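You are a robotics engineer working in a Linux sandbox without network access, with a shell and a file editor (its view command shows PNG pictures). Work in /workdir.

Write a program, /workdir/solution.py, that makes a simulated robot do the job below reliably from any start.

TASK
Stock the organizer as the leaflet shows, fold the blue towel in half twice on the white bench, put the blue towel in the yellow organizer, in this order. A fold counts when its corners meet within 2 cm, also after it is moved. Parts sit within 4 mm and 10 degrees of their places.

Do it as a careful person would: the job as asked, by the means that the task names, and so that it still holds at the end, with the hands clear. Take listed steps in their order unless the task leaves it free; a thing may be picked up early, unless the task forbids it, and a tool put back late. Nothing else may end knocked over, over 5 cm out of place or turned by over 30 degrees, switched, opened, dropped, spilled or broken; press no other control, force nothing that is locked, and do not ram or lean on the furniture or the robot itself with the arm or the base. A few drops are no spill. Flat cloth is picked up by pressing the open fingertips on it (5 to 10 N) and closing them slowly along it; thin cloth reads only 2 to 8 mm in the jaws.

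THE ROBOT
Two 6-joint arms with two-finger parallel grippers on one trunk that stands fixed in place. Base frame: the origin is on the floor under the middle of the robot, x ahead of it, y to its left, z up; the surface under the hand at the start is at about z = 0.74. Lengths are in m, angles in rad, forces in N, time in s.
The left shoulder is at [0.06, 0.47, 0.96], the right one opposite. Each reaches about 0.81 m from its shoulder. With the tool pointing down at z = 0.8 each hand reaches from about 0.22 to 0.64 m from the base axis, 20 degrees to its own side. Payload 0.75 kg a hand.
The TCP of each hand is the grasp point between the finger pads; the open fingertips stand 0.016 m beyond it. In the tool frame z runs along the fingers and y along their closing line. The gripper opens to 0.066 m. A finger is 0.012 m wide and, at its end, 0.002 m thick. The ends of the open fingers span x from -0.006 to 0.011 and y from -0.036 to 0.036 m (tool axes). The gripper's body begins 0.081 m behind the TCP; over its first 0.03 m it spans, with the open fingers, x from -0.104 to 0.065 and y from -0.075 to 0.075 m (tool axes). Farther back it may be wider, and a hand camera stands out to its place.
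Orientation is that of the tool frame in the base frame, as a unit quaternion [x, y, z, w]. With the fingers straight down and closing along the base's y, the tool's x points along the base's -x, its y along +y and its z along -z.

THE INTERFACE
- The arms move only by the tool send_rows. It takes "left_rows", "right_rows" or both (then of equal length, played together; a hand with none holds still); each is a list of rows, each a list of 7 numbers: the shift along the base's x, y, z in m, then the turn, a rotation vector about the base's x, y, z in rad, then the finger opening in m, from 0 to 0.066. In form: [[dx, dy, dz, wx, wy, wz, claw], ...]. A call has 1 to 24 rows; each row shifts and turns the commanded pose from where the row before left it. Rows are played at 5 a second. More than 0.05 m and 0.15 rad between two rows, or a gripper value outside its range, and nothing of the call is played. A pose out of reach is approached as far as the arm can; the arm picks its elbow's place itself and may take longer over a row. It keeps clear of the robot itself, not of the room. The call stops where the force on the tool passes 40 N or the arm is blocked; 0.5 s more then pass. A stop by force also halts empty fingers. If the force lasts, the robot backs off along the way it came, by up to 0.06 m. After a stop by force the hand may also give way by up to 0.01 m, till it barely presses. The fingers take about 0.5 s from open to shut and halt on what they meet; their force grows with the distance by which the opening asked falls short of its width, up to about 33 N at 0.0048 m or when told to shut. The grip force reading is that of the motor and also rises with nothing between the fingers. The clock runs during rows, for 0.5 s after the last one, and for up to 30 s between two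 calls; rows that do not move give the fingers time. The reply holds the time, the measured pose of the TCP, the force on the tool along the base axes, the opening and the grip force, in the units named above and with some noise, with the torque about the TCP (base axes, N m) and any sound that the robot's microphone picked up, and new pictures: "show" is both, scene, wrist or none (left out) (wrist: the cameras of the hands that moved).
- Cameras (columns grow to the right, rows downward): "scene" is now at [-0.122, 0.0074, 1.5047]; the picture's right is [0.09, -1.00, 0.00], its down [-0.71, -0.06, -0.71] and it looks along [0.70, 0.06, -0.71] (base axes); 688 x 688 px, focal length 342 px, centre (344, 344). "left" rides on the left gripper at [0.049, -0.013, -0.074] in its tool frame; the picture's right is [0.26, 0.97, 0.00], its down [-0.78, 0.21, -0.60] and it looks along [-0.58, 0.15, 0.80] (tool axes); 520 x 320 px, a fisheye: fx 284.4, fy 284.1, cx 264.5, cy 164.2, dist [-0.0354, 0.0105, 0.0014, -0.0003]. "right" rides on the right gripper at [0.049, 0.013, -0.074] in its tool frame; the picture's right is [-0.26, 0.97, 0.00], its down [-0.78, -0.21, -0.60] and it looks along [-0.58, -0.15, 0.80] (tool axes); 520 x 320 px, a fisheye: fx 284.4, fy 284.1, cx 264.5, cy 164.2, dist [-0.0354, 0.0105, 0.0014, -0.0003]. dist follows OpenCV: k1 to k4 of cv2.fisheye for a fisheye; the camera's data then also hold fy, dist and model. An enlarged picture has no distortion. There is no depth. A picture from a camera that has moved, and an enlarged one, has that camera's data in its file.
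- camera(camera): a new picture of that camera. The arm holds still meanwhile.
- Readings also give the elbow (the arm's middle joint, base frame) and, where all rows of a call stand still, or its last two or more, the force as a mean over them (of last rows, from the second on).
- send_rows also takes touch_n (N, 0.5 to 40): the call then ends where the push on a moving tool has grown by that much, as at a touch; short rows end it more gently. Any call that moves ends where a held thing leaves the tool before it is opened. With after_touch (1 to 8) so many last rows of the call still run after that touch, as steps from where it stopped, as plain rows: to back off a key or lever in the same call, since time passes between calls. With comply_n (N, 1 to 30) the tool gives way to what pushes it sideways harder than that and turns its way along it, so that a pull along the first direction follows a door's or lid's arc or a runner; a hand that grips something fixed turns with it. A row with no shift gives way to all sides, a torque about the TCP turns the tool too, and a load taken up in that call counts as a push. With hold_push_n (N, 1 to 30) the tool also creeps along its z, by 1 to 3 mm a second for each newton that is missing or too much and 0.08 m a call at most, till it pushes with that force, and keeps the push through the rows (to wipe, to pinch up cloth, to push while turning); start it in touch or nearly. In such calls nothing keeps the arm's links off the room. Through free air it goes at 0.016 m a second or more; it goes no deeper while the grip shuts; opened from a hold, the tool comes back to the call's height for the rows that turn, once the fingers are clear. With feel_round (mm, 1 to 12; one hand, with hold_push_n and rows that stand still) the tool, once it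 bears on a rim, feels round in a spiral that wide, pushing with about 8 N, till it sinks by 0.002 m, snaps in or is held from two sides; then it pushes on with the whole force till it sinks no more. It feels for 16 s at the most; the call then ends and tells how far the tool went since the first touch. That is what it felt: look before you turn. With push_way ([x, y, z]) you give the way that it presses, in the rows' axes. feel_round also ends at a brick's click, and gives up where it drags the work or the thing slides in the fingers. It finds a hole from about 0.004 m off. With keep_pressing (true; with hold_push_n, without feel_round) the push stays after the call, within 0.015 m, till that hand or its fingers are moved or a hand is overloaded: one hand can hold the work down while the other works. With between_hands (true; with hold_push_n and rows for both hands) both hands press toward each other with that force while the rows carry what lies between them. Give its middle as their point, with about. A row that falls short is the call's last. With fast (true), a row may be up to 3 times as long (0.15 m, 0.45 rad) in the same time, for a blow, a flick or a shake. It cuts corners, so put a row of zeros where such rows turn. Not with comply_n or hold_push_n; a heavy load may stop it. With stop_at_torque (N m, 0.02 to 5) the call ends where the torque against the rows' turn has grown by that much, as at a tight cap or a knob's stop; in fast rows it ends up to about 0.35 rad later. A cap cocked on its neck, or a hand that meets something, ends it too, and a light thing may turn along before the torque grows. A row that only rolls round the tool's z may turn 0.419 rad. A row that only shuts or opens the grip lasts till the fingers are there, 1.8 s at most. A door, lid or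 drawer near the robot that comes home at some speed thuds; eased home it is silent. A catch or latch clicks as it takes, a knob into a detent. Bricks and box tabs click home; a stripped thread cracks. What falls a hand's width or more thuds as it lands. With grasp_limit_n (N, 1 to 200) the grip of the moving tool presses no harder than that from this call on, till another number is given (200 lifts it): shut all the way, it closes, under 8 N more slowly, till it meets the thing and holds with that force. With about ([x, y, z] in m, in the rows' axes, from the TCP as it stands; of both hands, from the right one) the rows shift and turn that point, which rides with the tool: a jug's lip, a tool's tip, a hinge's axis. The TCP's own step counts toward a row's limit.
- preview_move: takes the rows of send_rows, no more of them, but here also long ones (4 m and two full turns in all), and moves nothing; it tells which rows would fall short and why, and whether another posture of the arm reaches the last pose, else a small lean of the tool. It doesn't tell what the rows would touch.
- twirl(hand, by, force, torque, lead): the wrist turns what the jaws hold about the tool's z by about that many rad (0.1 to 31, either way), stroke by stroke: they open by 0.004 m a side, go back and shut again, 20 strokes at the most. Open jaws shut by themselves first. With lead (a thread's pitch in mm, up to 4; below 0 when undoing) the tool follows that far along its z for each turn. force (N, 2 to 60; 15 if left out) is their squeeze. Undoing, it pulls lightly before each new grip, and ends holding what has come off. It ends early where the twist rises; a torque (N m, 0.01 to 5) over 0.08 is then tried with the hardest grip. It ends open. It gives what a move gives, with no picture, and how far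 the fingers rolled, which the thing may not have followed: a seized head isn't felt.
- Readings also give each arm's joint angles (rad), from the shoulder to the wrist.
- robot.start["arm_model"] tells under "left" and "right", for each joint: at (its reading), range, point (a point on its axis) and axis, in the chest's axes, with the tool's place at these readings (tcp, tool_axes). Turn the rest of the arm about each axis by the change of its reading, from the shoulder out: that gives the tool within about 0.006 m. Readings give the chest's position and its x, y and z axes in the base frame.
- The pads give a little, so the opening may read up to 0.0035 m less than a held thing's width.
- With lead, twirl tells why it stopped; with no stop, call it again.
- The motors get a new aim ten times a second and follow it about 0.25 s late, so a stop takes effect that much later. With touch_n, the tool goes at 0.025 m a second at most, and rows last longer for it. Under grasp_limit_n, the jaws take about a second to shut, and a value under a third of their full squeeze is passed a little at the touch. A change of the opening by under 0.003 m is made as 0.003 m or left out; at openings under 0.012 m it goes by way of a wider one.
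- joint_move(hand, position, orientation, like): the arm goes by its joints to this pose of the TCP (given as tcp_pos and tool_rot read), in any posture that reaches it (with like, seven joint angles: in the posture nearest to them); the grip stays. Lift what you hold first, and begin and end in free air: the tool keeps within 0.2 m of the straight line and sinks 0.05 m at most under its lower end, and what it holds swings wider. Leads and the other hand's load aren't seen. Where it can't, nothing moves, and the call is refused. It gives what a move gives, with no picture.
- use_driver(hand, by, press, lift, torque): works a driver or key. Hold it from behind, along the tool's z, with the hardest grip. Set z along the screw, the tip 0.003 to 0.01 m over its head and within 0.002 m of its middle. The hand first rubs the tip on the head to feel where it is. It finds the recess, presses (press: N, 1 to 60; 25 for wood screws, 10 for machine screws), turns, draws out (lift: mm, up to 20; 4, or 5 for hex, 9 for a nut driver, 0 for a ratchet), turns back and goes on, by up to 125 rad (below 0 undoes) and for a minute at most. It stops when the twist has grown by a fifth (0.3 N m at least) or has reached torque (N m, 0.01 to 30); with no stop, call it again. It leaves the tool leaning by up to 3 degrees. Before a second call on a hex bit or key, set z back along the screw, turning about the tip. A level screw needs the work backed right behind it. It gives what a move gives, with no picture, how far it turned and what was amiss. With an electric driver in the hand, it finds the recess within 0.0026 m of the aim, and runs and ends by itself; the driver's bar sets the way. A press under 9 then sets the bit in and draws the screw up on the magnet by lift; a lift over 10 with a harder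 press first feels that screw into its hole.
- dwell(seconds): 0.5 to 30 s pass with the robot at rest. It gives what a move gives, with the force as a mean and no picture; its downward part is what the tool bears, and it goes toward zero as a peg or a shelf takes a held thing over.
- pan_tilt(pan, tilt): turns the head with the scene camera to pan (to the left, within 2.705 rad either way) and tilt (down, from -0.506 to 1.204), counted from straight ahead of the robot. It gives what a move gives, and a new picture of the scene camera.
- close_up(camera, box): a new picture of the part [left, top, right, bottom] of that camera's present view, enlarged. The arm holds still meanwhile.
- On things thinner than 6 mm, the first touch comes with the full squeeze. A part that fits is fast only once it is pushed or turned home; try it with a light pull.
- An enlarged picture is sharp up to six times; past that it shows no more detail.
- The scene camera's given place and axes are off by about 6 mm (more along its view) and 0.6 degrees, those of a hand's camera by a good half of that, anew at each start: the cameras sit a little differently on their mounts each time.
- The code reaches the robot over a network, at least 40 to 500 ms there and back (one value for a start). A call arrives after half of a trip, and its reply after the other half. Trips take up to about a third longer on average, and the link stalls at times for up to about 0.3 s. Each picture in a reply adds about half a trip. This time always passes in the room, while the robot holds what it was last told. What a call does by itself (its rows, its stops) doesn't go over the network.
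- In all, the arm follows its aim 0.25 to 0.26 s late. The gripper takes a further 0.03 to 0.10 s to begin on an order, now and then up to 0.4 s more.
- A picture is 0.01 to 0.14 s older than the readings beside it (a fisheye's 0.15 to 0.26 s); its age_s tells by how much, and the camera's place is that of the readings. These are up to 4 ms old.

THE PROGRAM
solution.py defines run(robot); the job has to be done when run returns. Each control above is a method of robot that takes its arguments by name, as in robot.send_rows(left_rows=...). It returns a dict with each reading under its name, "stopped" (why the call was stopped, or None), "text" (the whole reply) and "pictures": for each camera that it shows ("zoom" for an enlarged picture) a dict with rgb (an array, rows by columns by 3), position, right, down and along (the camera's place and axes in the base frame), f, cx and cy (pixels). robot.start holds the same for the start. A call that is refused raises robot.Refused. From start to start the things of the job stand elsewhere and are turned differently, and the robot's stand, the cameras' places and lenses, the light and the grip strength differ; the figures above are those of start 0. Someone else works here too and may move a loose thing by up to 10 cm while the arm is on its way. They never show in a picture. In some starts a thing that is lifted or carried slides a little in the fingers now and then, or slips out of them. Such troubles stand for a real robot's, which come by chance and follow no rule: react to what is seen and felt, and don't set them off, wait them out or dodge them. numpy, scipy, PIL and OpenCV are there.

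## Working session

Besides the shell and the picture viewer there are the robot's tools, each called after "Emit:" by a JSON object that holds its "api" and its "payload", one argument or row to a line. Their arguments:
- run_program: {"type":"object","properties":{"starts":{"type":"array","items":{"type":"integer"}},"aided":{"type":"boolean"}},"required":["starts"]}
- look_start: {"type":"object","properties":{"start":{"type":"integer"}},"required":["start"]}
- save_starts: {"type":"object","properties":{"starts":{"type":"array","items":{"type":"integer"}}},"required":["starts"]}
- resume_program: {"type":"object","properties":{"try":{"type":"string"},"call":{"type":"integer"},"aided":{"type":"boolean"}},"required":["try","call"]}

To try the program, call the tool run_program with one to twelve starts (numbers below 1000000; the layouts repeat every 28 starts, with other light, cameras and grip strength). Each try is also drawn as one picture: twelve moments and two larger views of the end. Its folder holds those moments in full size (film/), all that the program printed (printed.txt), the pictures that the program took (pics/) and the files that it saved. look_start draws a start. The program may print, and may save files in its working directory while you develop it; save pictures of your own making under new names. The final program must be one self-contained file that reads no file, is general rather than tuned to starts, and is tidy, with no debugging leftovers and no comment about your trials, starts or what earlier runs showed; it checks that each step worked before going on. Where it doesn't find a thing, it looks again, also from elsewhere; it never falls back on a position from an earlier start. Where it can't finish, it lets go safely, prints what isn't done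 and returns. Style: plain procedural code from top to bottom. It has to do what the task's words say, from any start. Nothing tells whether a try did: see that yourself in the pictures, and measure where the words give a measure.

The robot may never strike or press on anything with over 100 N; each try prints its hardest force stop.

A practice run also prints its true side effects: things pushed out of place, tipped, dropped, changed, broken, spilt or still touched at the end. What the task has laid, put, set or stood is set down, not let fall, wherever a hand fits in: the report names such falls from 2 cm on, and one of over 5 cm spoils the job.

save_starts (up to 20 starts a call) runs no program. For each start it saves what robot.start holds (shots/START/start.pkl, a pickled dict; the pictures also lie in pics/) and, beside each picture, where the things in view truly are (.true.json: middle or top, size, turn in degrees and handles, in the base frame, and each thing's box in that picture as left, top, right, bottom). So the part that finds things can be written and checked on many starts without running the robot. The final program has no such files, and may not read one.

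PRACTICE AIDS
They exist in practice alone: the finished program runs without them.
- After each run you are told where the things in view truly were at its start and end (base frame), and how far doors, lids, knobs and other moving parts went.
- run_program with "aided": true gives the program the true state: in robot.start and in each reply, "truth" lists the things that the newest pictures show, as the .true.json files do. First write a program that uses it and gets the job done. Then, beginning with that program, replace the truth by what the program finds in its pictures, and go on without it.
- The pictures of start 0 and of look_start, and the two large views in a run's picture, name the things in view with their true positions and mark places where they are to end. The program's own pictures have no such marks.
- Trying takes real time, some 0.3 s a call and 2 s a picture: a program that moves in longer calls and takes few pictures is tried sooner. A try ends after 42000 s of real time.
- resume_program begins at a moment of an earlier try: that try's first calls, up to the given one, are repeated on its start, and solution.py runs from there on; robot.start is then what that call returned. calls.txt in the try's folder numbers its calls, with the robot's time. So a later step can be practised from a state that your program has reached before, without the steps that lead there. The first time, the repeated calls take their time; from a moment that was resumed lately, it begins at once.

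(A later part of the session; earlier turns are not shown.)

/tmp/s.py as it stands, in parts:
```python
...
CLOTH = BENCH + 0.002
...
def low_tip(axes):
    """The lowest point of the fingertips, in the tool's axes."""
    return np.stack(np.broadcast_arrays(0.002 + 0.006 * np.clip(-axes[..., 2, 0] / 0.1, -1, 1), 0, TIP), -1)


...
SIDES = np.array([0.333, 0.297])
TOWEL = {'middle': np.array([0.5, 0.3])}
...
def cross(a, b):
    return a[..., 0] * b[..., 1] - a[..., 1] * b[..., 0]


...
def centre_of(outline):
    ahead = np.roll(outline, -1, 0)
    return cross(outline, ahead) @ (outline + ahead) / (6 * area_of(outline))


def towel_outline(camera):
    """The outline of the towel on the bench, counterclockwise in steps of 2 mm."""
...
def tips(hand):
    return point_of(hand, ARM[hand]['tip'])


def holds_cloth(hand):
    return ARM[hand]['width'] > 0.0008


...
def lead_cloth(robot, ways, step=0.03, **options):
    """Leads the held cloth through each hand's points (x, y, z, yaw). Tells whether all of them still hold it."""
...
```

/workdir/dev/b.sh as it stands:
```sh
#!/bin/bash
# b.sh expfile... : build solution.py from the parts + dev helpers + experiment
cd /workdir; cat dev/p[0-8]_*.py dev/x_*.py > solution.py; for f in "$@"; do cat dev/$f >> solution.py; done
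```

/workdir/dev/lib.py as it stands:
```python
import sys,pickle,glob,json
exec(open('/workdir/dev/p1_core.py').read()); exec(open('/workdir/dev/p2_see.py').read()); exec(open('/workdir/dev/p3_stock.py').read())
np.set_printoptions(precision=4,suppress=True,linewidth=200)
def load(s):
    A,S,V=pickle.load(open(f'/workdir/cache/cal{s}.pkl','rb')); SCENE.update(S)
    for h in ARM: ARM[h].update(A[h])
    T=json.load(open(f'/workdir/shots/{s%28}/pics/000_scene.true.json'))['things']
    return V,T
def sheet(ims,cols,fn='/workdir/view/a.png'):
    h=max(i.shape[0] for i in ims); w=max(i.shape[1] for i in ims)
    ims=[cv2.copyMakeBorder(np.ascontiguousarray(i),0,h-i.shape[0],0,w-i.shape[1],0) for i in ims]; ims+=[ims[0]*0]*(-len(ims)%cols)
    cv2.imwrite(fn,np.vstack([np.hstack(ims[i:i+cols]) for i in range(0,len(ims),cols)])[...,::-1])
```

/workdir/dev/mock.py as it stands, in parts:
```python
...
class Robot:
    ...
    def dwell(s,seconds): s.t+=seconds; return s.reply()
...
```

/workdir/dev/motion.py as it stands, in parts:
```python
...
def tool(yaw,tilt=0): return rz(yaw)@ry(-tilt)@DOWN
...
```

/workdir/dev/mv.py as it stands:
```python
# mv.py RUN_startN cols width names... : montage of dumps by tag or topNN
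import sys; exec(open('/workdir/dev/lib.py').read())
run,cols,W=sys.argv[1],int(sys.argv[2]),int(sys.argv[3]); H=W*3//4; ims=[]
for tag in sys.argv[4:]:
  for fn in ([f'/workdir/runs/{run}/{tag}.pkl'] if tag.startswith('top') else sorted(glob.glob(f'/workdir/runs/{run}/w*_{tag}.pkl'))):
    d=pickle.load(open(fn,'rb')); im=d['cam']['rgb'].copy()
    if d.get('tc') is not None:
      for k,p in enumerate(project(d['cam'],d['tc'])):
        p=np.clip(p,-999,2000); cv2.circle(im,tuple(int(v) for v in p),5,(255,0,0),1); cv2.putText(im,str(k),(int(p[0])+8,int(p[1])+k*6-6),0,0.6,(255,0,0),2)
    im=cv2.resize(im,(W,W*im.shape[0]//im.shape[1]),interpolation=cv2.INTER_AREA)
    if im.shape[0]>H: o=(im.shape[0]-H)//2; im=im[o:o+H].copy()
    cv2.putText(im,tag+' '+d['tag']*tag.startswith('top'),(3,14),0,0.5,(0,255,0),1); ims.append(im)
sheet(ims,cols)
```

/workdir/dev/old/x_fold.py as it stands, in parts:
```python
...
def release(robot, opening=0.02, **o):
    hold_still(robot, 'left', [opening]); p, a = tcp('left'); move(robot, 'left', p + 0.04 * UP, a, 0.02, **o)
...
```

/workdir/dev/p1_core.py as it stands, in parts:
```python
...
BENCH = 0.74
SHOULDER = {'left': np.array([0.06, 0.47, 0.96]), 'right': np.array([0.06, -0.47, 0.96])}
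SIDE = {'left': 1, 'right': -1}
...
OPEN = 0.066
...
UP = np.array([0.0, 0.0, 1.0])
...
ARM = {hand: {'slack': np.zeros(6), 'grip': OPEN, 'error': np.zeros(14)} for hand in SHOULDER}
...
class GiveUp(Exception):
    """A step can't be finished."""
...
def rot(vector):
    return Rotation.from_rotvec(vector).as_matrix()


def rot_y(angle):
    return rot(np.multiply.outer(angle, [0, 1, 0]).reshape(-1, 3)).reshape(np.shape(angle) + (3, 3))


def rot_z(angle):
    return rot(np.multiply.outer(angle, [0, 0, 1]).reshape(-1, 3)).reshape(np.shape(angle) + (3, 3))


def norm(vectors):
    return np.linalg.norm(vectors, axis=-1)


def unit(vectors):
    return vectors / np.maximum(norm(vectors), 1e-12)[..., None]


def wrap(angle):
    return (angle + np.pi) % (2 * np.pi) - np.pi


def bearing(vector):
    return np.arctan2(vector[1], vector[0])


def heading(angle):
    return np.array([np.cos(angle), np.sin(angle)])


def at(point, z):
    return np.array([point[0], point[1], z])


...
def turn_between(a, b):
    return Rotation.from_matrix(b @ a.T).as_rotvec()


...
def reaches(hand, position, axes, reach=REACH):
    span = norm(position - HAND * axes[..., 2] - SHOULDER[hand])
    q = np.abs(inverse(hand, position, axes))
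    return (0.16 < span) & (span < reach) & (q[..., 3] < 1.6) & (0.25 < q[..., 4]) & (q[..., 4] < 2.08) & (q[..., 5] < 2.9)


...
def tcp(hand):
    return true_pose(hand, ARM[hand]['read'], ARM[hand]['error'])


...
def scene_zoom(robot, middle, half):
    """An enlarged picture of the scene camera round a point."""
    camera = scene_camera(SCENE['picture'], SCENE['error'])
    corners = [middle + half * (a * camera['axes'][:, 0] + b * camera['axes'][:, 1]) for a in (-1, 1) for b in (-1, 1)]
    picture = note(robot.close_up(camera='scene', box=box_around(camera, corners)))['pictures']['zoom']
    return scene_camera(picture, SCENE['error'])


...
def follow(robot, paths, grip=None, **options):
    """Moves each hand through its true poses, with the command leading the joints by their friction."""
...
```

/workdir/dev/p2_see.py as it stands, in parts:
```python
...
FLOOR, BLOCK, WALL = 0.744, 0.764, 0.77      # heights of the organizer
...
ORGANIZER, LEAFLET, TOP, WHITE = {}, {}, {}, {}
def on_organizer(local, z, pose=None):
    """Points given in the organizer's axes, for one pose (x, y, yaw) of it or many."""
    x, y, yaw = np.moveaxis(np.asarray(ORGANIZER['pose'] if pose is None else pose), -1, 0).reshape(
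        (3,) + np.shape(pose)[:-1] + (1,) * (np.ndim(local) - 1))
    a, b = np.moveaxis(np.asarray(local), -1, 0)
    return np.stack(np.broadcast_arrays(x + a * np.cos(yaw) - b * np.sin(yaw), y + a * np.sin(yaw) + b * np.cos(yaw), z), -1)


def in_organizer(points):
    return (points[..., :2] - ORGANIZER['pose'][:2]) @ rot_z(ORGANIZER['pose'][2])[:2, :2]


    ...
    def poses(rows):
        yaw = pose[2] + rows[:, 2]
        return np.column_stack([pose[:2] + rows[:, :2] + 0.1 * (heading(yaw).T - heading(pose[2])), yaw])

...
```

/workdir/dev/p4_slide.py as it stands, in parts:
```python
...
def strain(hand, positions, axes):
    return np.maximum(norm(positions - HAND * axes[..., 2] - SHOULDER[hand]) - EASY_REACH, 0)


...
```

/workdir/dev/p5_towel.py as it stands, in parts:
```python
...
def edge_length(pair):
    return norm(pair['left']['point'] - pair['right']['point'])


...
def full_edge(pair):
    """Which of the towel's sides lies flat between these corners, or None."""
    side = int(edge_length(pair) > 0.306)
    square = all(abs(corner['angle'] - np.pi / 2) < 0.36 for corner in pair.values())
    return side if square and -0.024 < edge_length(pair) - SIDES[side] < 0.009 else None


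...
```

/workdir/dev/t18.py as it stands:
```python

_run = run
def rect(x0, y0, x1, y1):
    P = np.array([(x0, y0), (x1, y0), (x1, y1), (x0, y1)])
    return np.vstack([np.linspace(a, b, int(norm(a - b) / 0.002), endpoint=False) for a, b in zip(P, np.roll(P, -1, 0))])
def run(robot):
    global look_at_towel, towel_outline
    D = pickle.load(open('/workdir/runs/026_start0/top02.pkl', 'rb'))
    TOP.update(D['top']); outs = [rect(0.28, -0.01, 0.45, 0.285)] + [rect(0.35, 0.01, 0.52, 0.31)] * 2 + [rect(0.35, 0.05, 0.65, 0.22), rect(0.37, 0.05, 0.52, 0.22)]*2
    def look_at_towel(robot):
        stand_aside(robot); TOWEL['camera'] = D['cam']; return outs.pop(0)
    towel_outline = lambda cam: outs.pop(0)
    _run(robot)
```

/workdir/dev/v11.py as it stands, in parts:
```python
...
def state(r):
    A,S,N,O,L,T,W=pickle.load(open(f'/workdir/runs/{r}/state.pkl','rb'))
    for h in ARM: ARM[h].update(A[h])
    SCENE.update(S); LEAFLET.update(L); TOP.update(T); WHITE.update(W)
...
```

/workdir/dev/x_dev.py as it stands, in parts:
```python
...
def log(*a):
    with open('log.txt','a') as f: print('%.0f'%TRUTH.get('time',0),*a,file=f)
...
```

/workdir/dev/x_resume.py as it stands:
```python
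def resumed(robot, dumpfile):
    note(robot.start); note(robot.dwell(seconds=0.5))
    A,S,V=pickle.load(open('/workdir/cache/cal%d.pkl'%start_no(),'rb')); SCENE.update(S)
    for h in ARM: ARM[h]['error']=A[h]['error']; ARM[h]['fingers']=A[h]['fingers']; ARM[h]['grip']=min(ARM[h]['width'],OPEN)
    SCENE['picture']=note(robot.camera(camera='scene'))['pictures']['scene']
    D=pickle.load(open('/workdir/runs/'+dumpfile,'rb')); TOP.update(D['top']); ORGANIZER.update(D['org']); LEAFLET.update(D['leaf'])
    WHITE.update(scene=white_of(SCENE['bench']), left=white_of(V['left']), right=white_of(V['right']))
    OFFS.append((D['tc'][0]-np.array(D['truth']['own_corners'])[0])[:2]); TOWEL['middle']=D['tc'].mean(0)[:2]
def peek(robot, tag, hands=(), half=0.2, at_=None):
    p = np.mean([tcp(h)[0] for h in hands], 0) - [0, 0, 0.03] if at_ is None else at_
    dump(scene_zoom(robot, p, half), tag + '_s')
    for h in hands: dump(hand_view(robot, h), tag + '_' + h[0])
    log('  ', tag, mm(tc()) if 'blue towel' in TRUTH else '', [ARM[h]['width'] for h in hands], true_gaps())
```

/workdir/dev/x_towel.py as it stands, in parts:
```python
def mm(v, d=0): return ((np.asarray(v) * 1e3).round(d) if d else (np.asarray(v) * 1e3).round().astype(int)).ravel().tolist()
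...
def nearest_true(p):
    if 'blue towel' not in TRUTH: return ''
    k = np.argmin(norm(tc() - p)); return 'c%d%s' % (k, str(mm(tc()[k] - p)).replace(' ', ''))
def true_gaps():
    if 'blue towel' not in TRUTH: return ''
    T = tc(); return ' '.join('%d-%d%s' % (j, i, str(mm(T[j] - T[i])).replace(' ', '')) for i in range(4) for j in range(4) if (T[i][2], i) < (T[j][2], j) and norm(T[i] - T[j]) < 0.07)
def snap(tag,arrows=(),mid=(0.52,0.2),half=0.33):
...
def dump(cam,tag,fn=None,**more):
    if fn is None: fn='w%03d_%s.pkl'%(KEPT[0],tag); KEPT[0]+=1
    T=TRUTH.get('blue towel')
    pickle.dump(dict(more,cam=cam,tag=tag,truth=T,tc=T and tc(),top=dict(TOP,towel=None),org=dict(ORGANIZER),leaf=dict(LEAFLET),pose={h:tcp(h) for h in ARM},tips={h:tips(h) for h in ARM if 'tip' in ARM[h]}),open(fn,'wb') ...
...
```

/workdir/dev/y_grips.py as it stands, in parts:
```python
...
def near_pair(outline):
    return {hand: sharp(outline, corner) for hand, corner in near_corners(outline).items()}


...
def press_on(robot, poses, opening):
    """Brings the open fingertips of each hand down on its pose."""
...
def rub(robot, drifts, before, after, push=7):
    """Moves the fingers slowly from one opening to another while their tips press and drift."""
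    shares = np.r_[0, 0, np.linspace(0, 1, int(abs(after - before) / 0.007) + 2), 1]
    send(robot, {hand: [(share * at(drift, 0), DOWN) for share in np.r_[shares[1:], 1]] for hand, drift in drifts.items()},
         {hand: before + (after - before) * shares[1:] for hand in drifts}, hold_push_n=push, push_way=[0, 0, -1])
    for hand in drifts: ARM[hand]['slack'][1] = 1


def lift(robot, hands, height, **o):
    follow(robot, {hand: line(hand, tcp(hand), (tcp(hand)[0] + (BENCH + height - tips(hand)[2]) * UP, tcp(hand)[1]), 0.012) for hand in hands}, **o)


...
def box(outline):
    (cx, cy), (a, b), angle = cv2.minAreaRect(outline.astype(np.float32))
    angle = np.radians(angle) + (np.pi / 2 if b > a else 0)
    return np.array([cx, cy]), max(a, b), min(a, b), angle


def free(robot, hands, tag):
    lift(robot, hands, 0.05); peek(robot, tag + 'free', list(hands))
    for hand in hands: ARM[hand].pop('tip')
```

View /workdir/view/a.png

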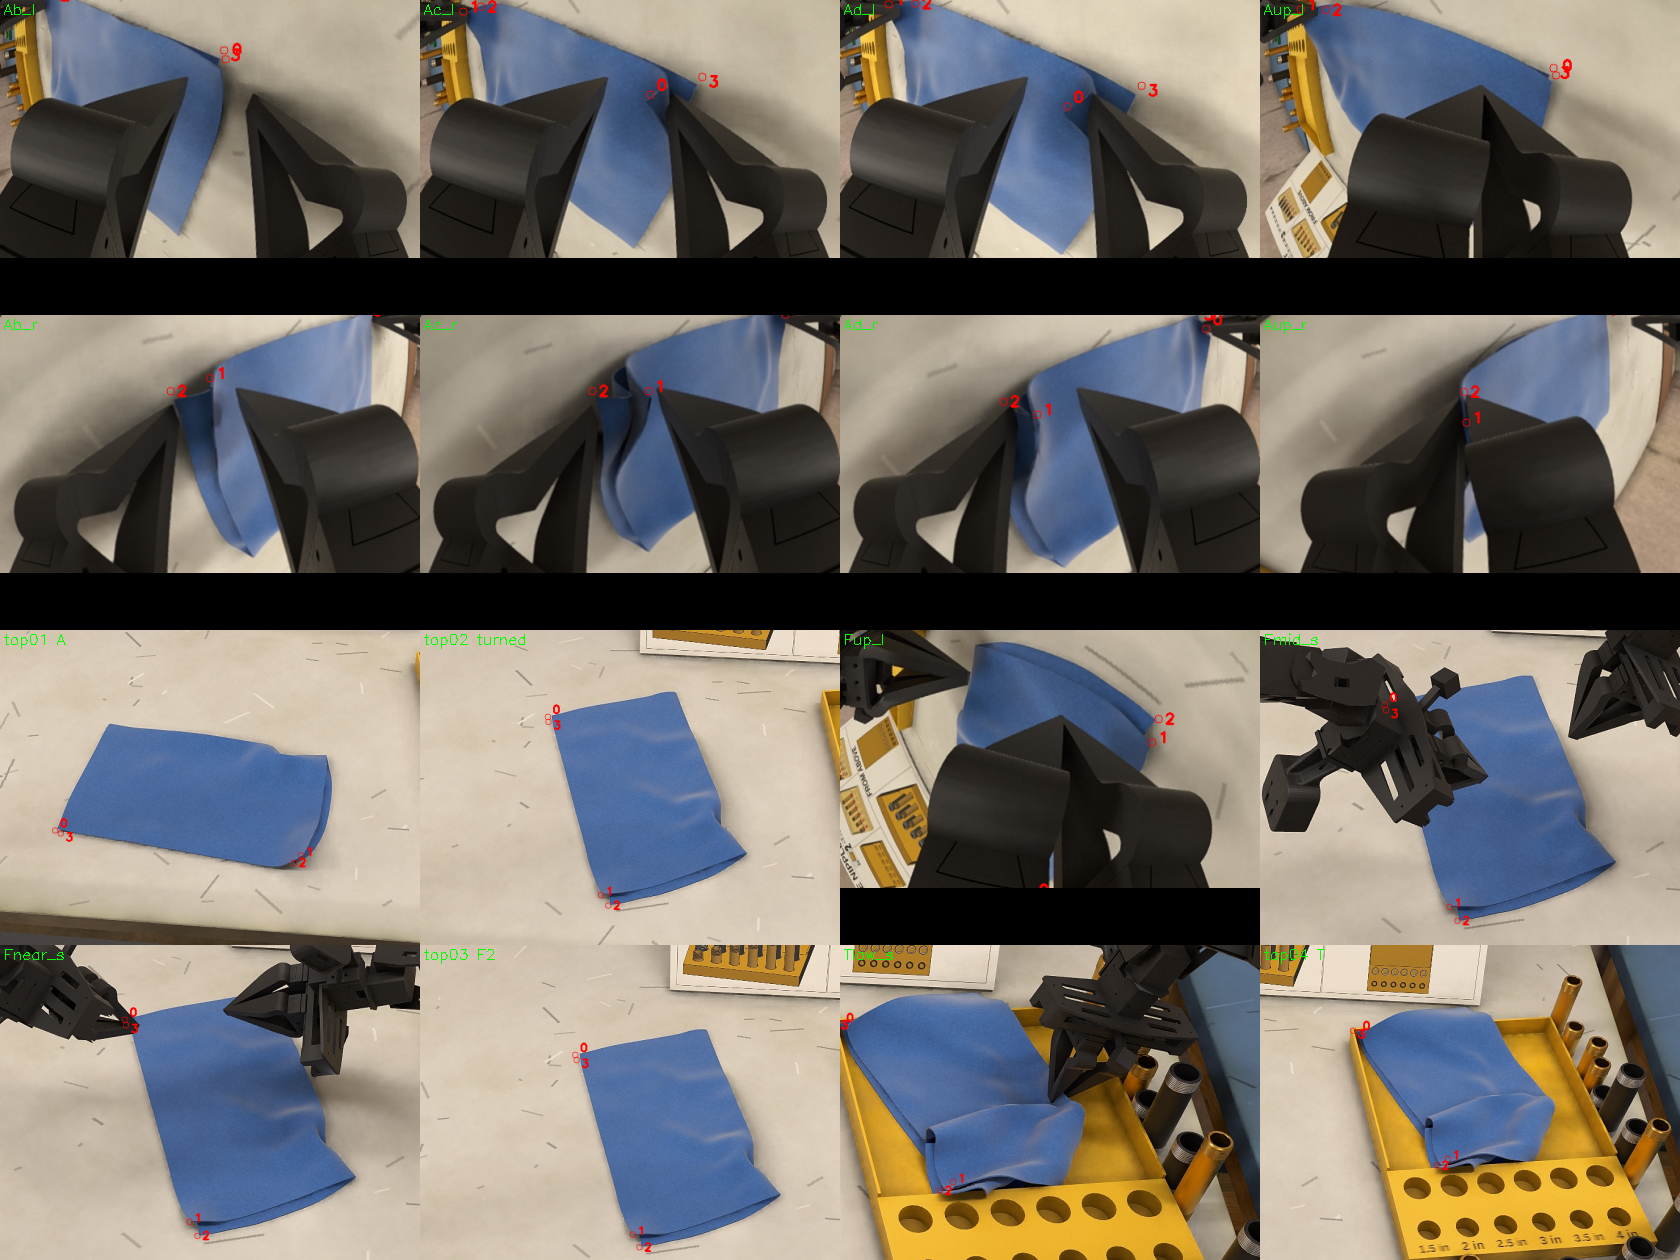

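```bash
cd /workdir
cut -c1-220 runs/029_start0/log.txt | tail -32; ls runs/029_start0 | tr '\n' ' '; sed -n 60,116p dev/e15.py
```

```text
166    F1hang [514, 251, 760, 526, 30, 766, 525, -37, 780, 534, 252, 765] [0.0025, 0.0022] 3-0[20,1,5] 2-1[-1,-67,14]
170      led ([1, -2, 2], array([  2.8, -16.8,   5.6])) ([-1, 1, 9], array([ 9.5, 30.7, -4.9]))
170    F1mid [508, 262, 741, 519, -33, 741, 498, -48, 744, 529, 245, 741] [0.0022, 0.0022] 3-0[21,-17,0] 2-1[-21,-15,3]
174      led ([4, -2, 4], array([  5.6, -18.9,   3.5])) ([5, 0, 4], array([ 1.8, 21. ,  3.5]))
174    F1low [505, 263, 741, 511, -31, 741, 488, -44, 749, 508, 248, 742] [0.0022, 0.0022] 3-0[3,-15,1] 2-1[-23,-13,8]
176      led ([-1, 17, -6], array([ 0.8, -1.9,  5.4])) ([5, -12, -6], array([ -6.7, -10. ,   6.9]))
178      led ([2, 2, -2], array([-0.2,  0.6, -7.9])) ([5, -6, -6], array([-1. , -1.7, -7.7]))
178    F1free [500, 241, 741, 480, -55, 741, 457, -65, 749, 504, 225, 742] [0.0143, 0.0143] 3-0[4,-16,1] 2-1[-23,-10,8]
180      led ([-1, -2, -2], array([-0.5,  0.1, -9.2])) ([-1, 1, 1], array([-1. , -0.4, -7.8]))
185 TOP 0 F1 0.43 [412, 50, 741, 310, -128, 741, 309, -188, 772, 417, 34, 742]
185 FOLD1 3-0[5,-16,1] 2-1[-1,-60,31] (array([ 0.3382, -0.0903]), 0.2869797945022583, 0.18625012040138245, np.float64(1.5093594641336952))
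191   STOP stopped in row 1 (right hand): the force on the tool passed its limit at 40 N (the reading
193   STOP stopped in row 5 (right hand): the force on the tool passed its limit at 52 N (the reading
193    smoothed ([0, 6, 6], array([-13. ,  16.7,   3.2])) ([2, -2, 22], array([-3. , -1.8,  3. ]))
193    smooth [412, 50, 741, 310, -128, 741, 309, -188, 772, 417, 34, 742] [0.0503, 0.0508] 3-0[5,-16,1] 2-1[-1,-60,31]
200 TOP 1 F1s 0.43 [412, 50, 741, 310, -128, 741, 309, -188, 772, 417, 34, 742]
200 SMOOTH 3-0[5,-16,1] 2-1[-1,-60,31] (array([ 0.3381, -0.0901]), 0.288099467754364, 0.18634706735610962, np.float64(1.509371315200546))
209     down [0, 0, -4]
214     closed (0.002, [1, 2, -3])
214    F2pinch [399, 45, 741, 301, -128, 741, 307, -191, 770, 405, 30, 742] [0.002] 3-0[6,-15,1] 2-1[6,-63,29]
214   OUT [ 0.2684 -0.0838  0.7993] 0.1 0
216    F2up [377, 45, 741, 293, -126, 741, 306, -192, 770, 385, 31, 742] [0.002] 3-0[8,-14,1]
216   OUT [ 0.2983 -0.0856  0.8693] 0.3 0
218    F2up2 [376, 46, 741, 292, -122, 741, 305, -194, 766, 385, 32, 742] [0.002] 3-0[9,-14,1]
218   OUT [ 0.3283 -0.0874  0.9543] 0.32 0
222    F2hang [293, -41, 747, 285, -25, 741, 295, -97, 743, 308, -17, 754] [0.002] 3-0[15,24,7] 0-1[8,-16,6] 3-1[23,8,13] 0-2[-2,56,4]
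222   OUT [ 0.3283 -0.0874  0.94  ] 0.32 0
222   OUT [ 0.3313 -0.0375  0.915 ] 0.32 0
227    F2mid [286, -44, 744, 283, -29, 741, 294, -101, 741, 323, -21, 741] [0.002] 0-1[3,-15,3] 3-1[40,8,0] 0-2[-8,57,3] 0-3[-37,-23,3]
230    F2low [297, -4, 743, 297, 1, 741, 311, -74, 749, 342, 12, 741] [0.002] 0-1[0,-5,2] 3-1[45,11,0] 0-3[-45,-16,2]
237 TOP 2 F2 0.26 [298, -5, 743, 297, 1, 741, 310, -77, 751, 343, 13, 741]
237 FOLD2 0-1[1,-6,2] 3-1[46,12,0] 0-3[-45,-18,2] (array([0.3299, 0.0247]), 0.17082718014717102, 0.1692977100610733, np.float64(0.5626341258551626))
calls.txt film film.png log.txt pics printed.txt solution.py top00.pkl top00.png top01.pkl top01.png top02.pkl top02.png w000_F1pinch_s.pkl w001_F1pinch_l.pkl w002_F1pinch_r.pkl w003_F1up_s.pkl w004_F1up_l.pkl w005_F1up_r.pkl w006_F1hang_s.pkl w007_F1hang_l.pkl w008_F1hang_r.pkl w009_F1mid_s.pkl w010_F1mid_l.pkl w011_F1mid_r.pkl w012_F1low_s.pkl w013_F1low_l.pkl w014_F1low_r.pkl w015_F1free_s.pkl w016_F1free_l.pkl w017_F1free_r.pkl w018_smooth_s.pkl w019_smooth_l.pkl w020_smooth_r.pkl w021_F2pinch_s.pkl w022_F2pinch_l.pkl w023_F2up_s.pkl w024_F2up_l.pkl w025_F2up2_s.pkl w026_F2up2_l.pkl w027_F2hang_s.pkl w028_F2hang_l.pkl w029_F2mid_s.pkl w030_F2mid_l.pkl w031_F2low_s.pkl w032_F2low_l.pkl     TOWEL['middle'] = end + 0.06 * way


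def box(outline):
    (cx, cy), (a, b), angle = cv2.minAreaRect(outline.astype(np.float32))
    angle = np.radians(angle) + (np.pi / 2 if b > a else 0)
    return np.array([cx, cy]), max(a, b), min(a, b), angle



def smooth(robot, points, across, travel, depth=0.005, span=0.05):
    poses = {}; centre = np.mean(list(points.values()), 0)
    for hand, point in points.items():
        outward = bearing(point - SHOULDER[hand][:2])
        yaw = outward + wrap(2 * (across + np.pi / 2 - outward)) / 2
        poses[hand] = level_tips(hand, at(point, CLOTH + 0.002), yaw)
    follow(robot, {hand: line(hand, tcp(hand), (at(p, 0.89), a), 0.048) + line(hand, (at(p, 0.89), a), (p + 0.025 * UP, a), 0.048) for hand, (p, a) in poses.items()}, grip=span)
    follow(robot, {hand: line(hand, tcp(hand), (p + 0.008 * UP, a), 0.02) for hand, (p, a) in poses.items()})
    follow(robot, {hand: line(hand, tcp(hand), (p - depth * UP, a), 0.007) + line(hand, (p - depth * UP, a), (p + at(travel * unit(points[hand] - centre), -depth), a), 0.005) for hand, (p, a) in poses.items()})
    log('   smoothed', *[(mm(tcp(h)[0] - poses[h][0]), ARM[h]['force']) for h in poses])
    peek(robot, 'smooth', list(poses))
    follow(robot, {hand: line(hand, tcp(hand), (tcp(hand)[0] + 0.04 * UP, a), 0.02) for hand, (p, a) in poses.items()})


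def run(robot):
    resumed(robot, '026_start0/top02.pkl')
    try:
        outline = look_at_towel(robot); pair = near_corners(outline)
        width, length = np.roll(SIDES, full_edge(pair))
        edge = unit(pair['left']['point'] - pair['right']['point']); across = bearing(edge) - np.pi / 2
        middle = (pair['left']['point'] + pair['right']['point']) / 2 + (length / 2 - 0.001) * heading(across)
        points = {hand: middle + SIDE[hand] * (width / 2 - 0.024) * edge for hand in ARM}
        ridge = pinch_ridge(robot, points, across)
        peek(robot, 'F1pinch', list(ARM))
        lay_ridge(robot, ridge, np.array([0.36, 0.12]), 0, length / 2 - 0.022, 0.55, 'F1')
        outline = look_at_towel(robot); snap('F1'); log('FOLD1', true_gaps(), box(outline))
        middle, long, short, angle = box(outline); across = wrap(2 * (angle + np.pi / 2)) / 2
        smooth(robot, {hand: middle + (short / 2 - 0.035) * heading(across) + SIDE[hand] * 0.118 * heading(across + np.pi / 2) for hand in ARM}, across, 0.02)
        outline = look_at_towel(robot); snap('F1s'); log('SMOOTH', true_gaps(), box(outline))
        middle, long, short, angle = box(outline); across = wrap(2 * (angle + np.pi / 2)) / 2
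        point = middle - (short / 2 - 0.012) * heading(across); hand = 'left'
        ridge = pinch_ridge(robot, {hand: point}, across - np.pi / 2, push=10)
        peek(robot, 'F2pinch', [hand])
        here, a0, way = tips(hand), tcp(hand)[1], at(heading(across), 0)
        def pose(p, pitch, lean=0):
            a = rot(-lean * way) @ rot(pitch * np.cross(UP, way)) @ a0
            if not reaches(hand, p - a @ ARM[hand]['tip'], a): log('  OUT', p, pitch, lean)
            return p - a @ ARM[hand]['tip'], a
        move_through(robot, hand, [pose(here + 0.01 * way + 0.06 * UP, 0.1)], 0.02); peek(robot, 'F2up', [hand])
        move_through(robot, hand, [pose(here + 0.04 * way + 0.13 * UP, 0.3)], 0.02); peek(robot, 'F2up2', [hand])
        move_through(robot, hand, [pose(here + 0.07 * way + 0.215 * UP, 0.32)], 0.02); robot.dwell(seconds=0.5); peek(robot, 'F2hang', [hand], at_=tips(hand) - 0.08 * UP)
        side = np.cross(UP, way); base = at(here + 0.07 * way, BENCH)
        move_through(robot, hand, [pose(base + s * side + z * UP, 0.32) for s, z in ((0.0, 0.2), (0.05, 0.175), (0.1, 0.125))], 0.02); peek(robot, 'F2mid', [hand], at_=tips(hand) - 0.08 * UP)
        move_through(robot, hand, [pose(base + 0.21 * side + 0.014 * UP, 0.2, 0.5)], 0.02); peek(robot, 'F2low', [hand])
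        let_go(robot, [hand]); TOWEL['middle'] = (base + 0.1 * side)[:2]
        outline = look_at_towel(robot); snap('F2'); log('FOLD2', true_gaps(), box(outline))
    except GiveUp as e: log('GIVEUP', e)
```

```bash
cd /workdir; cat > dev/y_hem.py <<'E'

def frame_of(pair):
    along = unit(pair['left']['point'] - pair['right']['point'])
    return along, np.array([along[1], -along[0]])


def leaning(hand, point, yaw, lean=0, toward=None, tip=None):
    """The pose with the fingertips at a point: leaning by so much about the closing line, and more toward a heading for the reach."""
    toward = bearing(point - SHOULDER[hand]) if toward is None else toward
    more = np.arange(0, 1.0, 0.02)
    axes = rot_z(toward) @ rot_y(-more) @ rot_z(-toward) @ tool(yaw, lean)
    positions = point - np.einsum('nij,nj->ni', axes, low_tip(axes) if tip is None else tip + 0 * axes[:, 0])
    fine = reaches(hand, positions, axes) & reaches(hand, positions - 0.008 * UP, axes)
    best = np.argmin(more + 25 * strain(hand, positions, axes) + 10 * ~fine)
    return (positions[best], axes[best]) if fine.any() else None


def reaching(hand, point, yaw, toward=None, most=1.2, tip=None, ease=0):
    return leaning(hand, point, yaw, ARM[hand].get('lean', 0) * (tip is not None), toward, tip)


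def pinch_hem(robot, pair, tail, span, push, inset, leans, tag):
    along, ahead = frame_of(pair); poses = {}
    for hand, corner in pair.items():
        point, yaw = at(corner['point'] - SIDE[hand] * inset * along + (tail + span / 2) * ahead, CLOTH), bearing(along)
        poses[hand] = leaning(hand, point, yaw, -SIDE[hand] * leans[hand], bearing(-SIDE[hand] * along))
        ARM[hand].update(yaw=yaw, lean=-SIDE[hand] * leans[hand])
    press_on(robot, poses, span); peek(robot, tag + '0', list(pair))
    rub(robot, {hand: span / 2 * ahead for hand in pair}, span, 0, push)
    lift(robot, pair, 0.015, grip=0)
    held = {h: np.array([(tips(h)[:2] - pair[h]['point']) @ ahead, -SIDE[h] * (tips(h)[:2] - pair[h]['point']) @ along]) for h in pair}
    log('   pinched', *[(ARM[h]['width'], mm(held[h]), nearest_true(tips(h))) for h in pair]); peek(robot, tag + '1', list(pair))
    return held


def hem_fold(robot, pair, length, x, y, tag, tail=0.016, span=0.046, push=14, inset=0.012, leans={'left': 0, 'right': 0}, level=CLOTH + 0.004):
    held = pinch_hem(robot, pair, tail, span, push, inset, leans, tag)
    if not all(holds_cloth(h) for h in ARM): raise GiveUp('missed')
    width, s = norm((tips('left') - tips('right'))[:2]) - 0.002, tail + span
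    def lead(stations, step=0.03):
        edge = tips('left') - tips('right')
        start = np.r_[(tips('left') + tips('right')) / 2, norm(edge), wrap(bearing(edge) - np.pi / 2)]
        goals = np.array([[a, y, BENCH + z, width, 0] for a, z in stations])
        states = np.vstack([np.linspace(start, goals[0], 7)[1:], goals[1:]])
        return lead_cloth(robot, {hand: [[*(state[:2] + SIDE[hand] * state[3] / 2 * heading(state[4] + np.pi / 2)), state[2],
                                          ARM[hand]['yaw'] + state[4] - start[4]] for state in states] for hand in ARM}, step)
    hang = length - s
    lead_cloth(robot, {hand: [[*tips(hand)[:2], BENCH + 0.08, ARM[hand]['yaw']]] for hand in ARM}); peek(robot, tag + 'up', list(ARM))
    lead([(x + 0.01, hang + 0.035)], 0.04)
    robot.dwell(seconds=1); peek(robot, tag + 'hang', at_=np.array([x, y, 0.88]), half=0.22); log('    forces', *[ARM[h]['force'] for h in ARM], mm(norm(tips('left') - tips('right')) - width))
    lead([(x - 0.03, hang + 0.012), (x + 0.025, hang - 0.025), (x + 0.105, hang - 0.08), (x + length / 2 + 0.035, length / 2 - s + 0.003)])
    camera = scene_zoom(robot, np.array([x + 0.06, y, CLOTH]), 0.22); dump(camera, tag + 'half')
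    lying = near_pair(towel_outline(camera))
    log('   lying', *[(mm(c['point']), '%.0f' % np.degrees(c['angle']), nearest_true(at(c['point'], CLOTH))) for c in lying.values()], mm(edge_length(lying)), true_gaps())
    along, ahead = frame_of(lying); middle = (lying['left']['point'] + lying['right']['point']) / 2 + (held['right'][1] - held['left'][1]) / 2 * along
    places = {h: middle + SIDE[h] * width / 2 * along + s * ahead for h in ARM}; yaw = bearing(along)
    lead_cloth(robot, {h: [[*(places[h] + d * ahead), BENCH + z, yaw] for d, z in ((0.06, 0.075), (0.012, 0.04), (-0.005, 0.026))] for h in ARM}); peek(robot, tag + 'near', list(ARM))
    for z in (0.006, 0):
        lead_cloth(robot, {h: [[*places[h], level + z, yaw]] for h in ARM}, 0.012)
    log('   placed', *[mm(tips(h) - at(places[h], level)) for h in places]); peek(robot, tag + 'low', list(ARM))
    rub(robot, {h: -(span + 0.006) / 2 * ahead for h in ARM}, 0, span + 0.006, 7); peek(robot, tag + 'open', list(ARM))
    free(robot, ARM, tag); TOWEL['middle'] = middle + length / 4 * ahead


def shove(robot, hand, point, end, turn):
    yaw = bearing(end - SHOULDER[hand][:2]) - turn
    pose = leaning(hand, at(point, CLOTH + 0.002), yaw, 0, yaw); press_on(robot, {hand: pose}, OPEN)
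    z = tips(hand)[2] - 0.002; count = int(max(norm(end - point) / 0.02, abs(turn) / 0.1)) + 2
    path = [leaning(hand, at(point + share * (end - point), z), yaw + share * turn, 0, yaw + share * turn) for share in np.r_[0, np.linspace(0, 1, count)]]
    follow(robot, {hand: path}, hold_push_n=8, push_way=[0, 0, -1]); log('   shoved', mm(tcp(hand)[0] - path[-1][0]), mm(turn_between(path[-1][1], tcp(hand)[1])), ARM[hand]['force'])
    lift(robot, [hand], 0.05); ARM[hand].pop('tip'); TOWEL['middle'] = end


def carry_in(robot, outline, toward):
    middle, long, short, angle = box(outline); way = min((angle + k * np.pi / 2 for k in range(4)), key=lambda a: abs(wrap(a - toward))); d = heading(way)
    front = middle + ((outline - middle) @ d)[np.abs(cross(d, outline - middle)) < 0.01].max() * d; hand, span = 'right', 0.05
    yaw = way + np.pi / 2; pose = leaning(hand, at(front - (0.038 - span / 2) * d, CLOTH + 0.001), yaw, 0, yaw)
    axes = rot(0.14 * at(heading(yaw), 0) * np.sign(np.cross(at(heading(yaw), 0), -at(d, 0))[2])) @ pose[1]
    ARM[hand].update(yaw=yaw, lean=0); press_on(robot, {hand: (pose[0] + (pose[1] - axes) @ low_tip(axes), axes)}, span); peek(robot, 'T0', [hand])
    rub(robot, {hand: -span / 2 * d}, span, 0, 8); lift(robot, [hand], 0.02, grip=0); peek(robot, 'T1', [hand])
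    turn = ORGANIZER['pose'][2]; before, beyond = on_organizer([0.058, 0.15], 0)[:2], on_organizer([0.058, -0.045], 0)[:2]
    lead_cloth(robot, {hand: [[*tips(hand)[:2], 0.795, yaw], [*before, 0.805, turn], [*(0.5 * before + 0.5 * beyond), 0.8, turn]]}, 0.02); peek(robot, 'T2', [hand])
    lead_cloth(robot, {hand: [[*beyond, 0.78, turn], [*beyond, FLOOR + 0.008, turn]]}, 0.02); peek(robot, 'T3', [hand])
    rub(robot, {hand: 0.018 * heading(turn - np.pi / 2)}, 0, 0.036, 4); free(robot, [hand], 'T')
    TOWEL['middle'] = on_organizer([0.055, 0], 0)[:2]
E
cat > dev/e20.py <<'E'

def run(robot):
    resumed(robot, '026_start0/top02.pkl')
    try:
        outline = look_at_towel(robot); pair = near_pair(outline); snap('flat'); width, length = np.roll(SIDES, full_edge(pair))
        hem_fold(robot, pair, length, 0.32, 0.15, 'F1')
        outline = look_at_towel(robot); snap('F1'); log('FOLD1', true_gaps(), box(outline))
        middle, long, short, angle = box(outline); along = np.pi / 2 + wrap(2 * (angle - np.pi / 2)) / 2
        shove(robot, 'left', middle, np.array([0.32 + long / 2, 0.11]), -along)
        outline = look_at_towel(robot); pair = near_pair(outline); snap('turned'); log('TURNED', true_gaps(), box(outline))
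        hem_fold(robot, pair, width, 0.33, 0.1, 'F2', span=0.05, push=18, leans={'left': 0.2, 'right': 0.35}, level=CLOTH + 0.007)
        outline = look_at_towel(robot); snap('F2'); log('FOLD2', true_gaps(), box(outline))
        middle, long, short, angle = box(outline); toward = ORGANIZER['pose'][2] - np.pi / 2
        shove(robot, 'left', middle, np.array([0.48, 0.05]), toward - wrap(4 * angle) / 4)
        outline = look_at_towel(robot); snap('ready'); log('READY', true_gaps(), box(outline))
        carry_in(robot, outline, toward)
        outline = look_at_towel(robot); snap('T', mid=(0.52, -0.15)); log('PUT', true_gaps(), box(outline), mm(in_organizer(centre_of(outline))))
    except GiveUp as e: log('GIVEUP', e)
E
sed -i 's/outs = .*/outs = [towel_outline(D["cam"])] + [rect(0.32, 0.0, 0.49, 0.3)] * 2 + [rect(0.32, 0.03, 0.62, 0.19)] + [rect(0.33, 0.02, 0.48, 0.18)]*2 + [rect(0.4, -0.03, 0.56, 0.13)]*2/' dev/t18.py
dev/b.sh y_grips.py y_hem.py e20.py t18.py; python3 dev/mock.py 0 | tail -40; dev/b.sh y_grips.py y_hem.py e20.py;  grep -E "OUT|GIVE|pinched|down" /tmp/mock/999_start0/log.txt | cut -c1-200
```

```text
mock ok: calls 113 sim s 132 pics 57
10     down ([-9, 4, -10], [9, 11, -5]) ([0, 3, -5], [10, -1, 0])
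14    pinched (0.002, [59, 12], 'c1[40,-8,-1]') (0.002, [65, 22], 'c1[61,246,-15]')
40     down ([-1, -3, -7], [-3, -3, -2])
56     down ([1, -4, -6], [-6, -7, -4]) ([3, 4, -4], [11, -8, 0])
60    pinched (0.002, [72, 19], 'c1[20,114,-5]') (0.002, [71, 19], 'c2[126,191,-35]')
86     down ([-5, 1, -10], [6, 5, -2])
102     down ([3, 4, -3], [11, -8, 0])
106     OUT OF REACH right [ 0.5063 -0.0212  0.7986  4.0946]
106     OUT OF REACH right [ 0.5073 -0.0228  0.7987  3.9962]
106     OUT OF REACH right [ 0.5083 -0.0244  0.7989  3.8979]
106     OUT OF REACH right [ 0.5093 -0.026   0.7991  3.7995]
106     OUT OF REACH right [ 0.5103 -0.0276  0.7992  3.7011]
```

```bash
cd /workdir; sed -i 's/yaw = way + np.pi \/ 2; pose = leaning/yaw = wrap(way + np.pi \/ 2); pose = leaning/' dev/y_hem.py; dev/b.sh y_grips.py y_hem.py e20.py t18.py; python3 dev/mock.py 0 | tail -40; dev/b.sh y_grips.py y_hem.py e20.py;  grep -cE "OUT|GIVE" /tmp/mock/999_start0/log.txt
```

```text
mock ok: calls 111 sim s 119 pics 57
0
```

Emit:
{"api": "resume_program", "payload": {
  "try": "026_start0",
  "call": 61,
  "aided": true
}}

```text
start 0: the program ran to its end; ended at 306 s after 116 calls; force stops 0; side effects: none; picture: runs/035_start0/film.png
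truly, at the start (base frame, m): yellow organizer middle [0.462, 0.026, 0.755], turned -81.0 degrees; brass pipe nipple middle [0.318, -0.196, 0.759], turned -177.0 degrees; brass pipe nipple middle [0.632, -0.241, 0.765], turned 127.0 degrees; brass pipe nipple middle [0.553, -0.187, 0.772], turned 106.0 degrees; brass pipe nipple middle [0.576, -0.286, 0.778], turned -31.0 degrees; brass pipe nipple middle [0.661, -0.173, 0.784], turned -54.0 degrees; brass pipe nipple middle [0.438, -0.279, 0.791], turned -87.0 degrees; black pipe nipple middle [0.552, -0.35, 0.759], turned -84.0 degrees; black pipe nipple middle [0.343, -0.355, 0.765], turned -179.0 degrees; black pipe nipple middle [0.451, -0.177, 0.772], turned -65.0 degrees; black pipe nipple middle [0.296, -0.277, 0.778], turned 66.0 degrees; black pipe nipple middle [0.35, -0.257, 0.784], turned 119.0 degrees; black pipe nipple middle [0.504, -0.215, 0.791], turned 176.0 degrees; blue towel middle [0.475, 0.37, 0.755], its own corners [[0.439, 0.372, 0.741], [0.402, 0.289, 0.764], [0.508, 0.244, 0.741], [0.585, 0.468, 0.741]], 36% lying open; white bench top [0.595, 0.215, 0.74], turned -90.0 degrees; yellow organizer top [0.516, 0.034, 0.744], turned -81.0 degrees
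truly, at the end (base frame, m): yellow organizer middle [0.509, -0.238, 0.755], turned -81.0 degrees; brass pipe nipple middle [0.318, -0.196, 0.759], turned -177.0 degrees; brass pipe nipple middle [0.654, -0.355, 0.765], turned 128.0 degrees; brass pipe nipple middle [0.58, -0.367, 0.772], turned 111.0 degrees; brass pipe nipple middle [0.601, -0.364, 0.778], turned -8.0 degrees; brass pipe nipple middle [0.694, -0.348, 0.784], turned -63.0 degrees; brass pipe nipple middle [0.456, -0.387, 0.791], turned -92.0 degrees; black pipe nipple middle [0.557, -0.373, 0.759], turned -83.0 degrees; black pipe nipple middle [0.341, -0.359, 0.765], turned 176.0 degrees; black pipe nipple middle [0.485, -0.386, 0.772], turned -69.0 degrees; black pipe nipple middle [0.296, -0.277, 0.778], turned 66.0 degrees; black pipe nipple middle [0.374, -0.403, 0.784], turned 113.0 degrees; black pipe nipple middle [0.532, -0.378, 0.791], turned 171.0 degrees; blue towel middle [0.548, -0.23, 0.75], its own corners [[0.595, -0.146, 0.745], [0.57, -0.16, 0.749], [0.636, -0.15, 0.745], [0.62, -0.132, 0.746]], 28% lying open; white bench top [0.595, 0.215, 0.74], turned -90.0 degrees; yellow organizer top [0.564, -0.229, 0.744], turned -81.0 degrees
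```

```bash
cd /workdir; cut -c1-250 runs/035_start0/log.txt; python3 dev/mv.py 035_start0 4 420 F11_l F1hang_s F1half F1low_l F1open_l top01 top02 F21_l F2hang_s F2half F2low_s top03 top04 T1_r T2_s top05
```

```text
144 TOP 0 flat 0.85 [315, 312, 741, 282, 22, 741, 609, -6, 742, 570, 270, 741]
151     down ([2, -1, -1], [-6, -8, -5]) ([1, 1, -1], [10, -9, 2])
151    F10 [317, 311, 740, 283, 22, 741, 609, -6, 742, 570, 270, 741] [0.0465, 0.0462] 
162    pinched (0.0022, [62, 13], 'c0[-17,15,-6]') (0.0027, [60, 17], 'c1[-19,-14,0]')
162    F11 [358, 307, 741, 326, 21, 741, 607, -8, 743, 569, 271, 741] [0.0022, 0.0027] 
165    F1up [365, 307, 804, 340, 14, 793, 594, -7, 744, 574, 282, 741] [0.0022, 0.0027] 
168    F1hang [325, 292, 1035, 333, 11, 1035, 352, -3, 780, 320, 275, 767] [] 
168     forces [ 1.4 -0.4 -6.2] [-0.1  0.2 -6.5] [-3]
173    lying ([315, 284], '91', 'c3[13,1,-1]') ([318, -6], '103', 'c2[12,-3,-1]') [290] 
176    F1near [360, 289, 752, 376, -4, 750, 330, -10, 741, 328, 284, 741] [0.0022, 0.0027] 1-2[46,6,9] 0-3[32,5,11]
180    placed [-2, 1, -1] [-1, -1, -1]
180    F1low [355, 283, 743, 362, -2, 743, 330, -10, 741, 329, 287, 741] [0.0022, 0.0027] 1-2[32,8,2] 0-3[26,-4,2]
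184    F1open [316, 279, 741, 324, 2, 744, 316, -6, 741, 312, 285, 741] [0.0508, 0.051] 3-0[-4,6,0] 1-2[8,8,3]
187    F1free [311, 283, 749, 315, -1, 745, 309, -7, 741, 308, 287, 741] [0.0517, 0.0517] 1-2[6,6,4] 0-3[3,-4,8]
192 TOP 1 F1 0.48 [310, 284, 749, 314, 0, 745, 308, -6, 741, 307, 288, 741]
192 FOLD1 1-2[6,6,4] 0-3[3,-4,8] (array([0.373 , 0.1412]), 0.3012964725494385, 0.1572093963623047, np.float64(1.5595982670433315))
198     down ([2, -2, -3], [-6, -5, 1])
203    shoved [1, -5, 2] [-12, 6, 7] [-15.4  11.7  12.5]
208 TOP 2 turned 0.49 [578, 218, 745, 327, 106, 744, 316, 124, 741, 581, 230, 741]
208 TURNED 1-2[11,-18,3] 0-3[-3,-12,4] (array([0.4814, 0.114 ]), 0.3088309168815613, 0.16537712514400482, np.float64(0.37817380163926845))
216     down ([1, -1, -2], [-6, -5, 3]) ([0, 3, 1], [14, -6, -4])
216    F20 [578, 218, 745, 328, 101, 743, 313, 129, 741, 581, 230, 741] [0.0498, 0.0488] 1-2[15,-28,2] 0-3[-3,-12,4]
227    pinched (0.002, [68, 18], 'c2[-23,1,2]') (0.0025, [66, 20], 'c1[-84,51,-2]')
227    F21 [578, 220, 745, 339, 77, 741, 363, 140, 743, 575, 231, 741] [0.002, 0.0025] 2-1[24,63,2] 0-3[3,-11,4]
229    F2up [562, 202, 744, 352, 87, 780, 343, 158, 809, 558, 215, 741] [0.002, 0.0025] 0-3[4,-13,3]
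232    F2hang [359, 147, 801, 295, 112, 980, 309, 188, 1001, 340, 162, 783] [] 0-3[19,-15,18]
232     forces [ 0.8 -4.4 -7.3] [ 1.   2.1 -7.2] [2]
238    lying ([348, 188], '97', 'c3[-5,0,6]') ([362, 17], '98', 'c0[4,148,-1]') [172] 3-0[-23,23,7]
240    F2near [363, 165, 741, 396, 128, 743, 377, 200, 745, 338, 187, 746] [0.002, 0.0025] 1-0[33,-37,2] 2-0[14,35,4] 3-0[-25,22,5] 3-2[-39,-13,1]
243    placed [0, 1, -1] [0, 0, 0]
243    F2low [363, 165, 741, 396, 127, 743, 380, 204, 747, 338, 188, 745] [0.002, 0.0025] 1-0[33,-38,2] 2-0[17,39,6] 3-0[-25,23,4] 2-3[42,16,2]
248    F2open [347, 162, 740, 343, 137, 754, 356, 197, 741, 326, 189, 746] [0.0555, 0.055] 1-0[-4,-25,14] 2-0[9,35,1] 3-0[-21,27,6] 1-2[-13,-60,13] 3-2[-30,-8,5] 1-3[17,-52,8]
251    F2free [340, 165, 741, 336, 138, 744, 345, 201, 741, 318, 192, 744] [0.056, 0.056] 1-0[-4,-27,3] 2-0[5,36,0] 3-0[-22,27,3] 3-1[-18,54,0] 1-2[-9,-63,3] 3-2[-27,-9,3]
256 TOP 3 F2 0.29 [340, 165, 741, 336, 138, 744, 345, 201, 741, 318, 192, 744]
256 FOLD2 1-0[-4,-27,3] 2-0[5,36,0] 3-0[-22,27,3] 3-1[-18,54,0] 1-2[-9,-63,3] 3-2[-27,-9,3] (array([0.4041, 0.1048]), 0.1876666247844696, 0.17019787430763245, np.float64(1.5707963267948966))
262     down ([0, 0, -2], [-7, -2, -1])
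266    shoved [5, -6, 2] [-19, -1, 0] [-13.9  14.3  15.5]
272 TOP 4 ready 0.3 [531, 116, 741, 505, 114, 744, 568, 119, 741, 553, 144, 745]
272 READY 1-0[-26,-2,3] 2-0[37,3,0] 3-0[22,28,4] 3-1[48,30,1] 1-2[-63,-5,3] 3-2[-15,25,4] (array([0.4941, 0.0431]), 0.20019030570983887, 0.16401813924312592, np.float64(0.21436564253142318))
279     down ([3, 3, 2], [5, -14, 3])
279    T0 [531, 116, 741, 505, 114, 744, 568, 119, 741, 553, 144, 745] [0.0505] 1-0[-26,-2,3] 2-0[37,3,0] 3-0[22,28,4] 3-1[48,30,1] 1-2[-63,-5,3] 3-2[-15,25,4]
289    T1 [526, 130, 741, 500, 123, 745, 562, 134, 741, 547, 155, 744] [0.0037] 1-0[-26,-7,4] 2-0[36,4,0] 3-0[21,25,3] 1-2[-62,-11,4] 3-2[-15,21,3] 1-3[-47,-32,1]
294    T2 [598, -72, 742, 571, -72, 759, 637, -68, 755, 622, -53, 742] [0.0037] 1-0[-27,0,17] 2-0[39,4,13] 3-0[24,19,0] 1-2[-66,-4,4] 1-3[-51,-19,17] 2-3[15,-15,13]
296    T3 [603, -148, 745, 578, -162, 750, 643, -151, 745, 628, -134, 746] [0.0037] 1-0[-25,-14,5] 2-0[40,-3,0] 3-0[25,14,1] 1-2[-65,-11,5] 3-2[-15,17,1] 1-3[-50,-28,4]
302    Tfree [603, -148, 745, 578, -162, 749, 644, -152, 745, 628, -134, 746] [0.0362] 1-0[-25,-14,4] 2-0[41,-4,0] 3-0[25,14,1] 1-2[-66,-10,4] 3-2[-16,18,1] 1-3[-50,-28,3]
305 TOP 5 T 0.28 [603, -148, 745, 578, -162, 749, 644, -152, 745, 628, -134, 746]
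305 PUT 1-0[-25,-14,4] 2-0[41,-4,0] 3-0[25,14,1] 1-2[-66,-10,4] 3-2[-16,18,1] 1-3[-50,-28,3] (array([ 0.5672, -0.2357]), 0.18589691817760468, 0.16498129069805145, np.float64(0.24740748217603628)) [54, 3]
```

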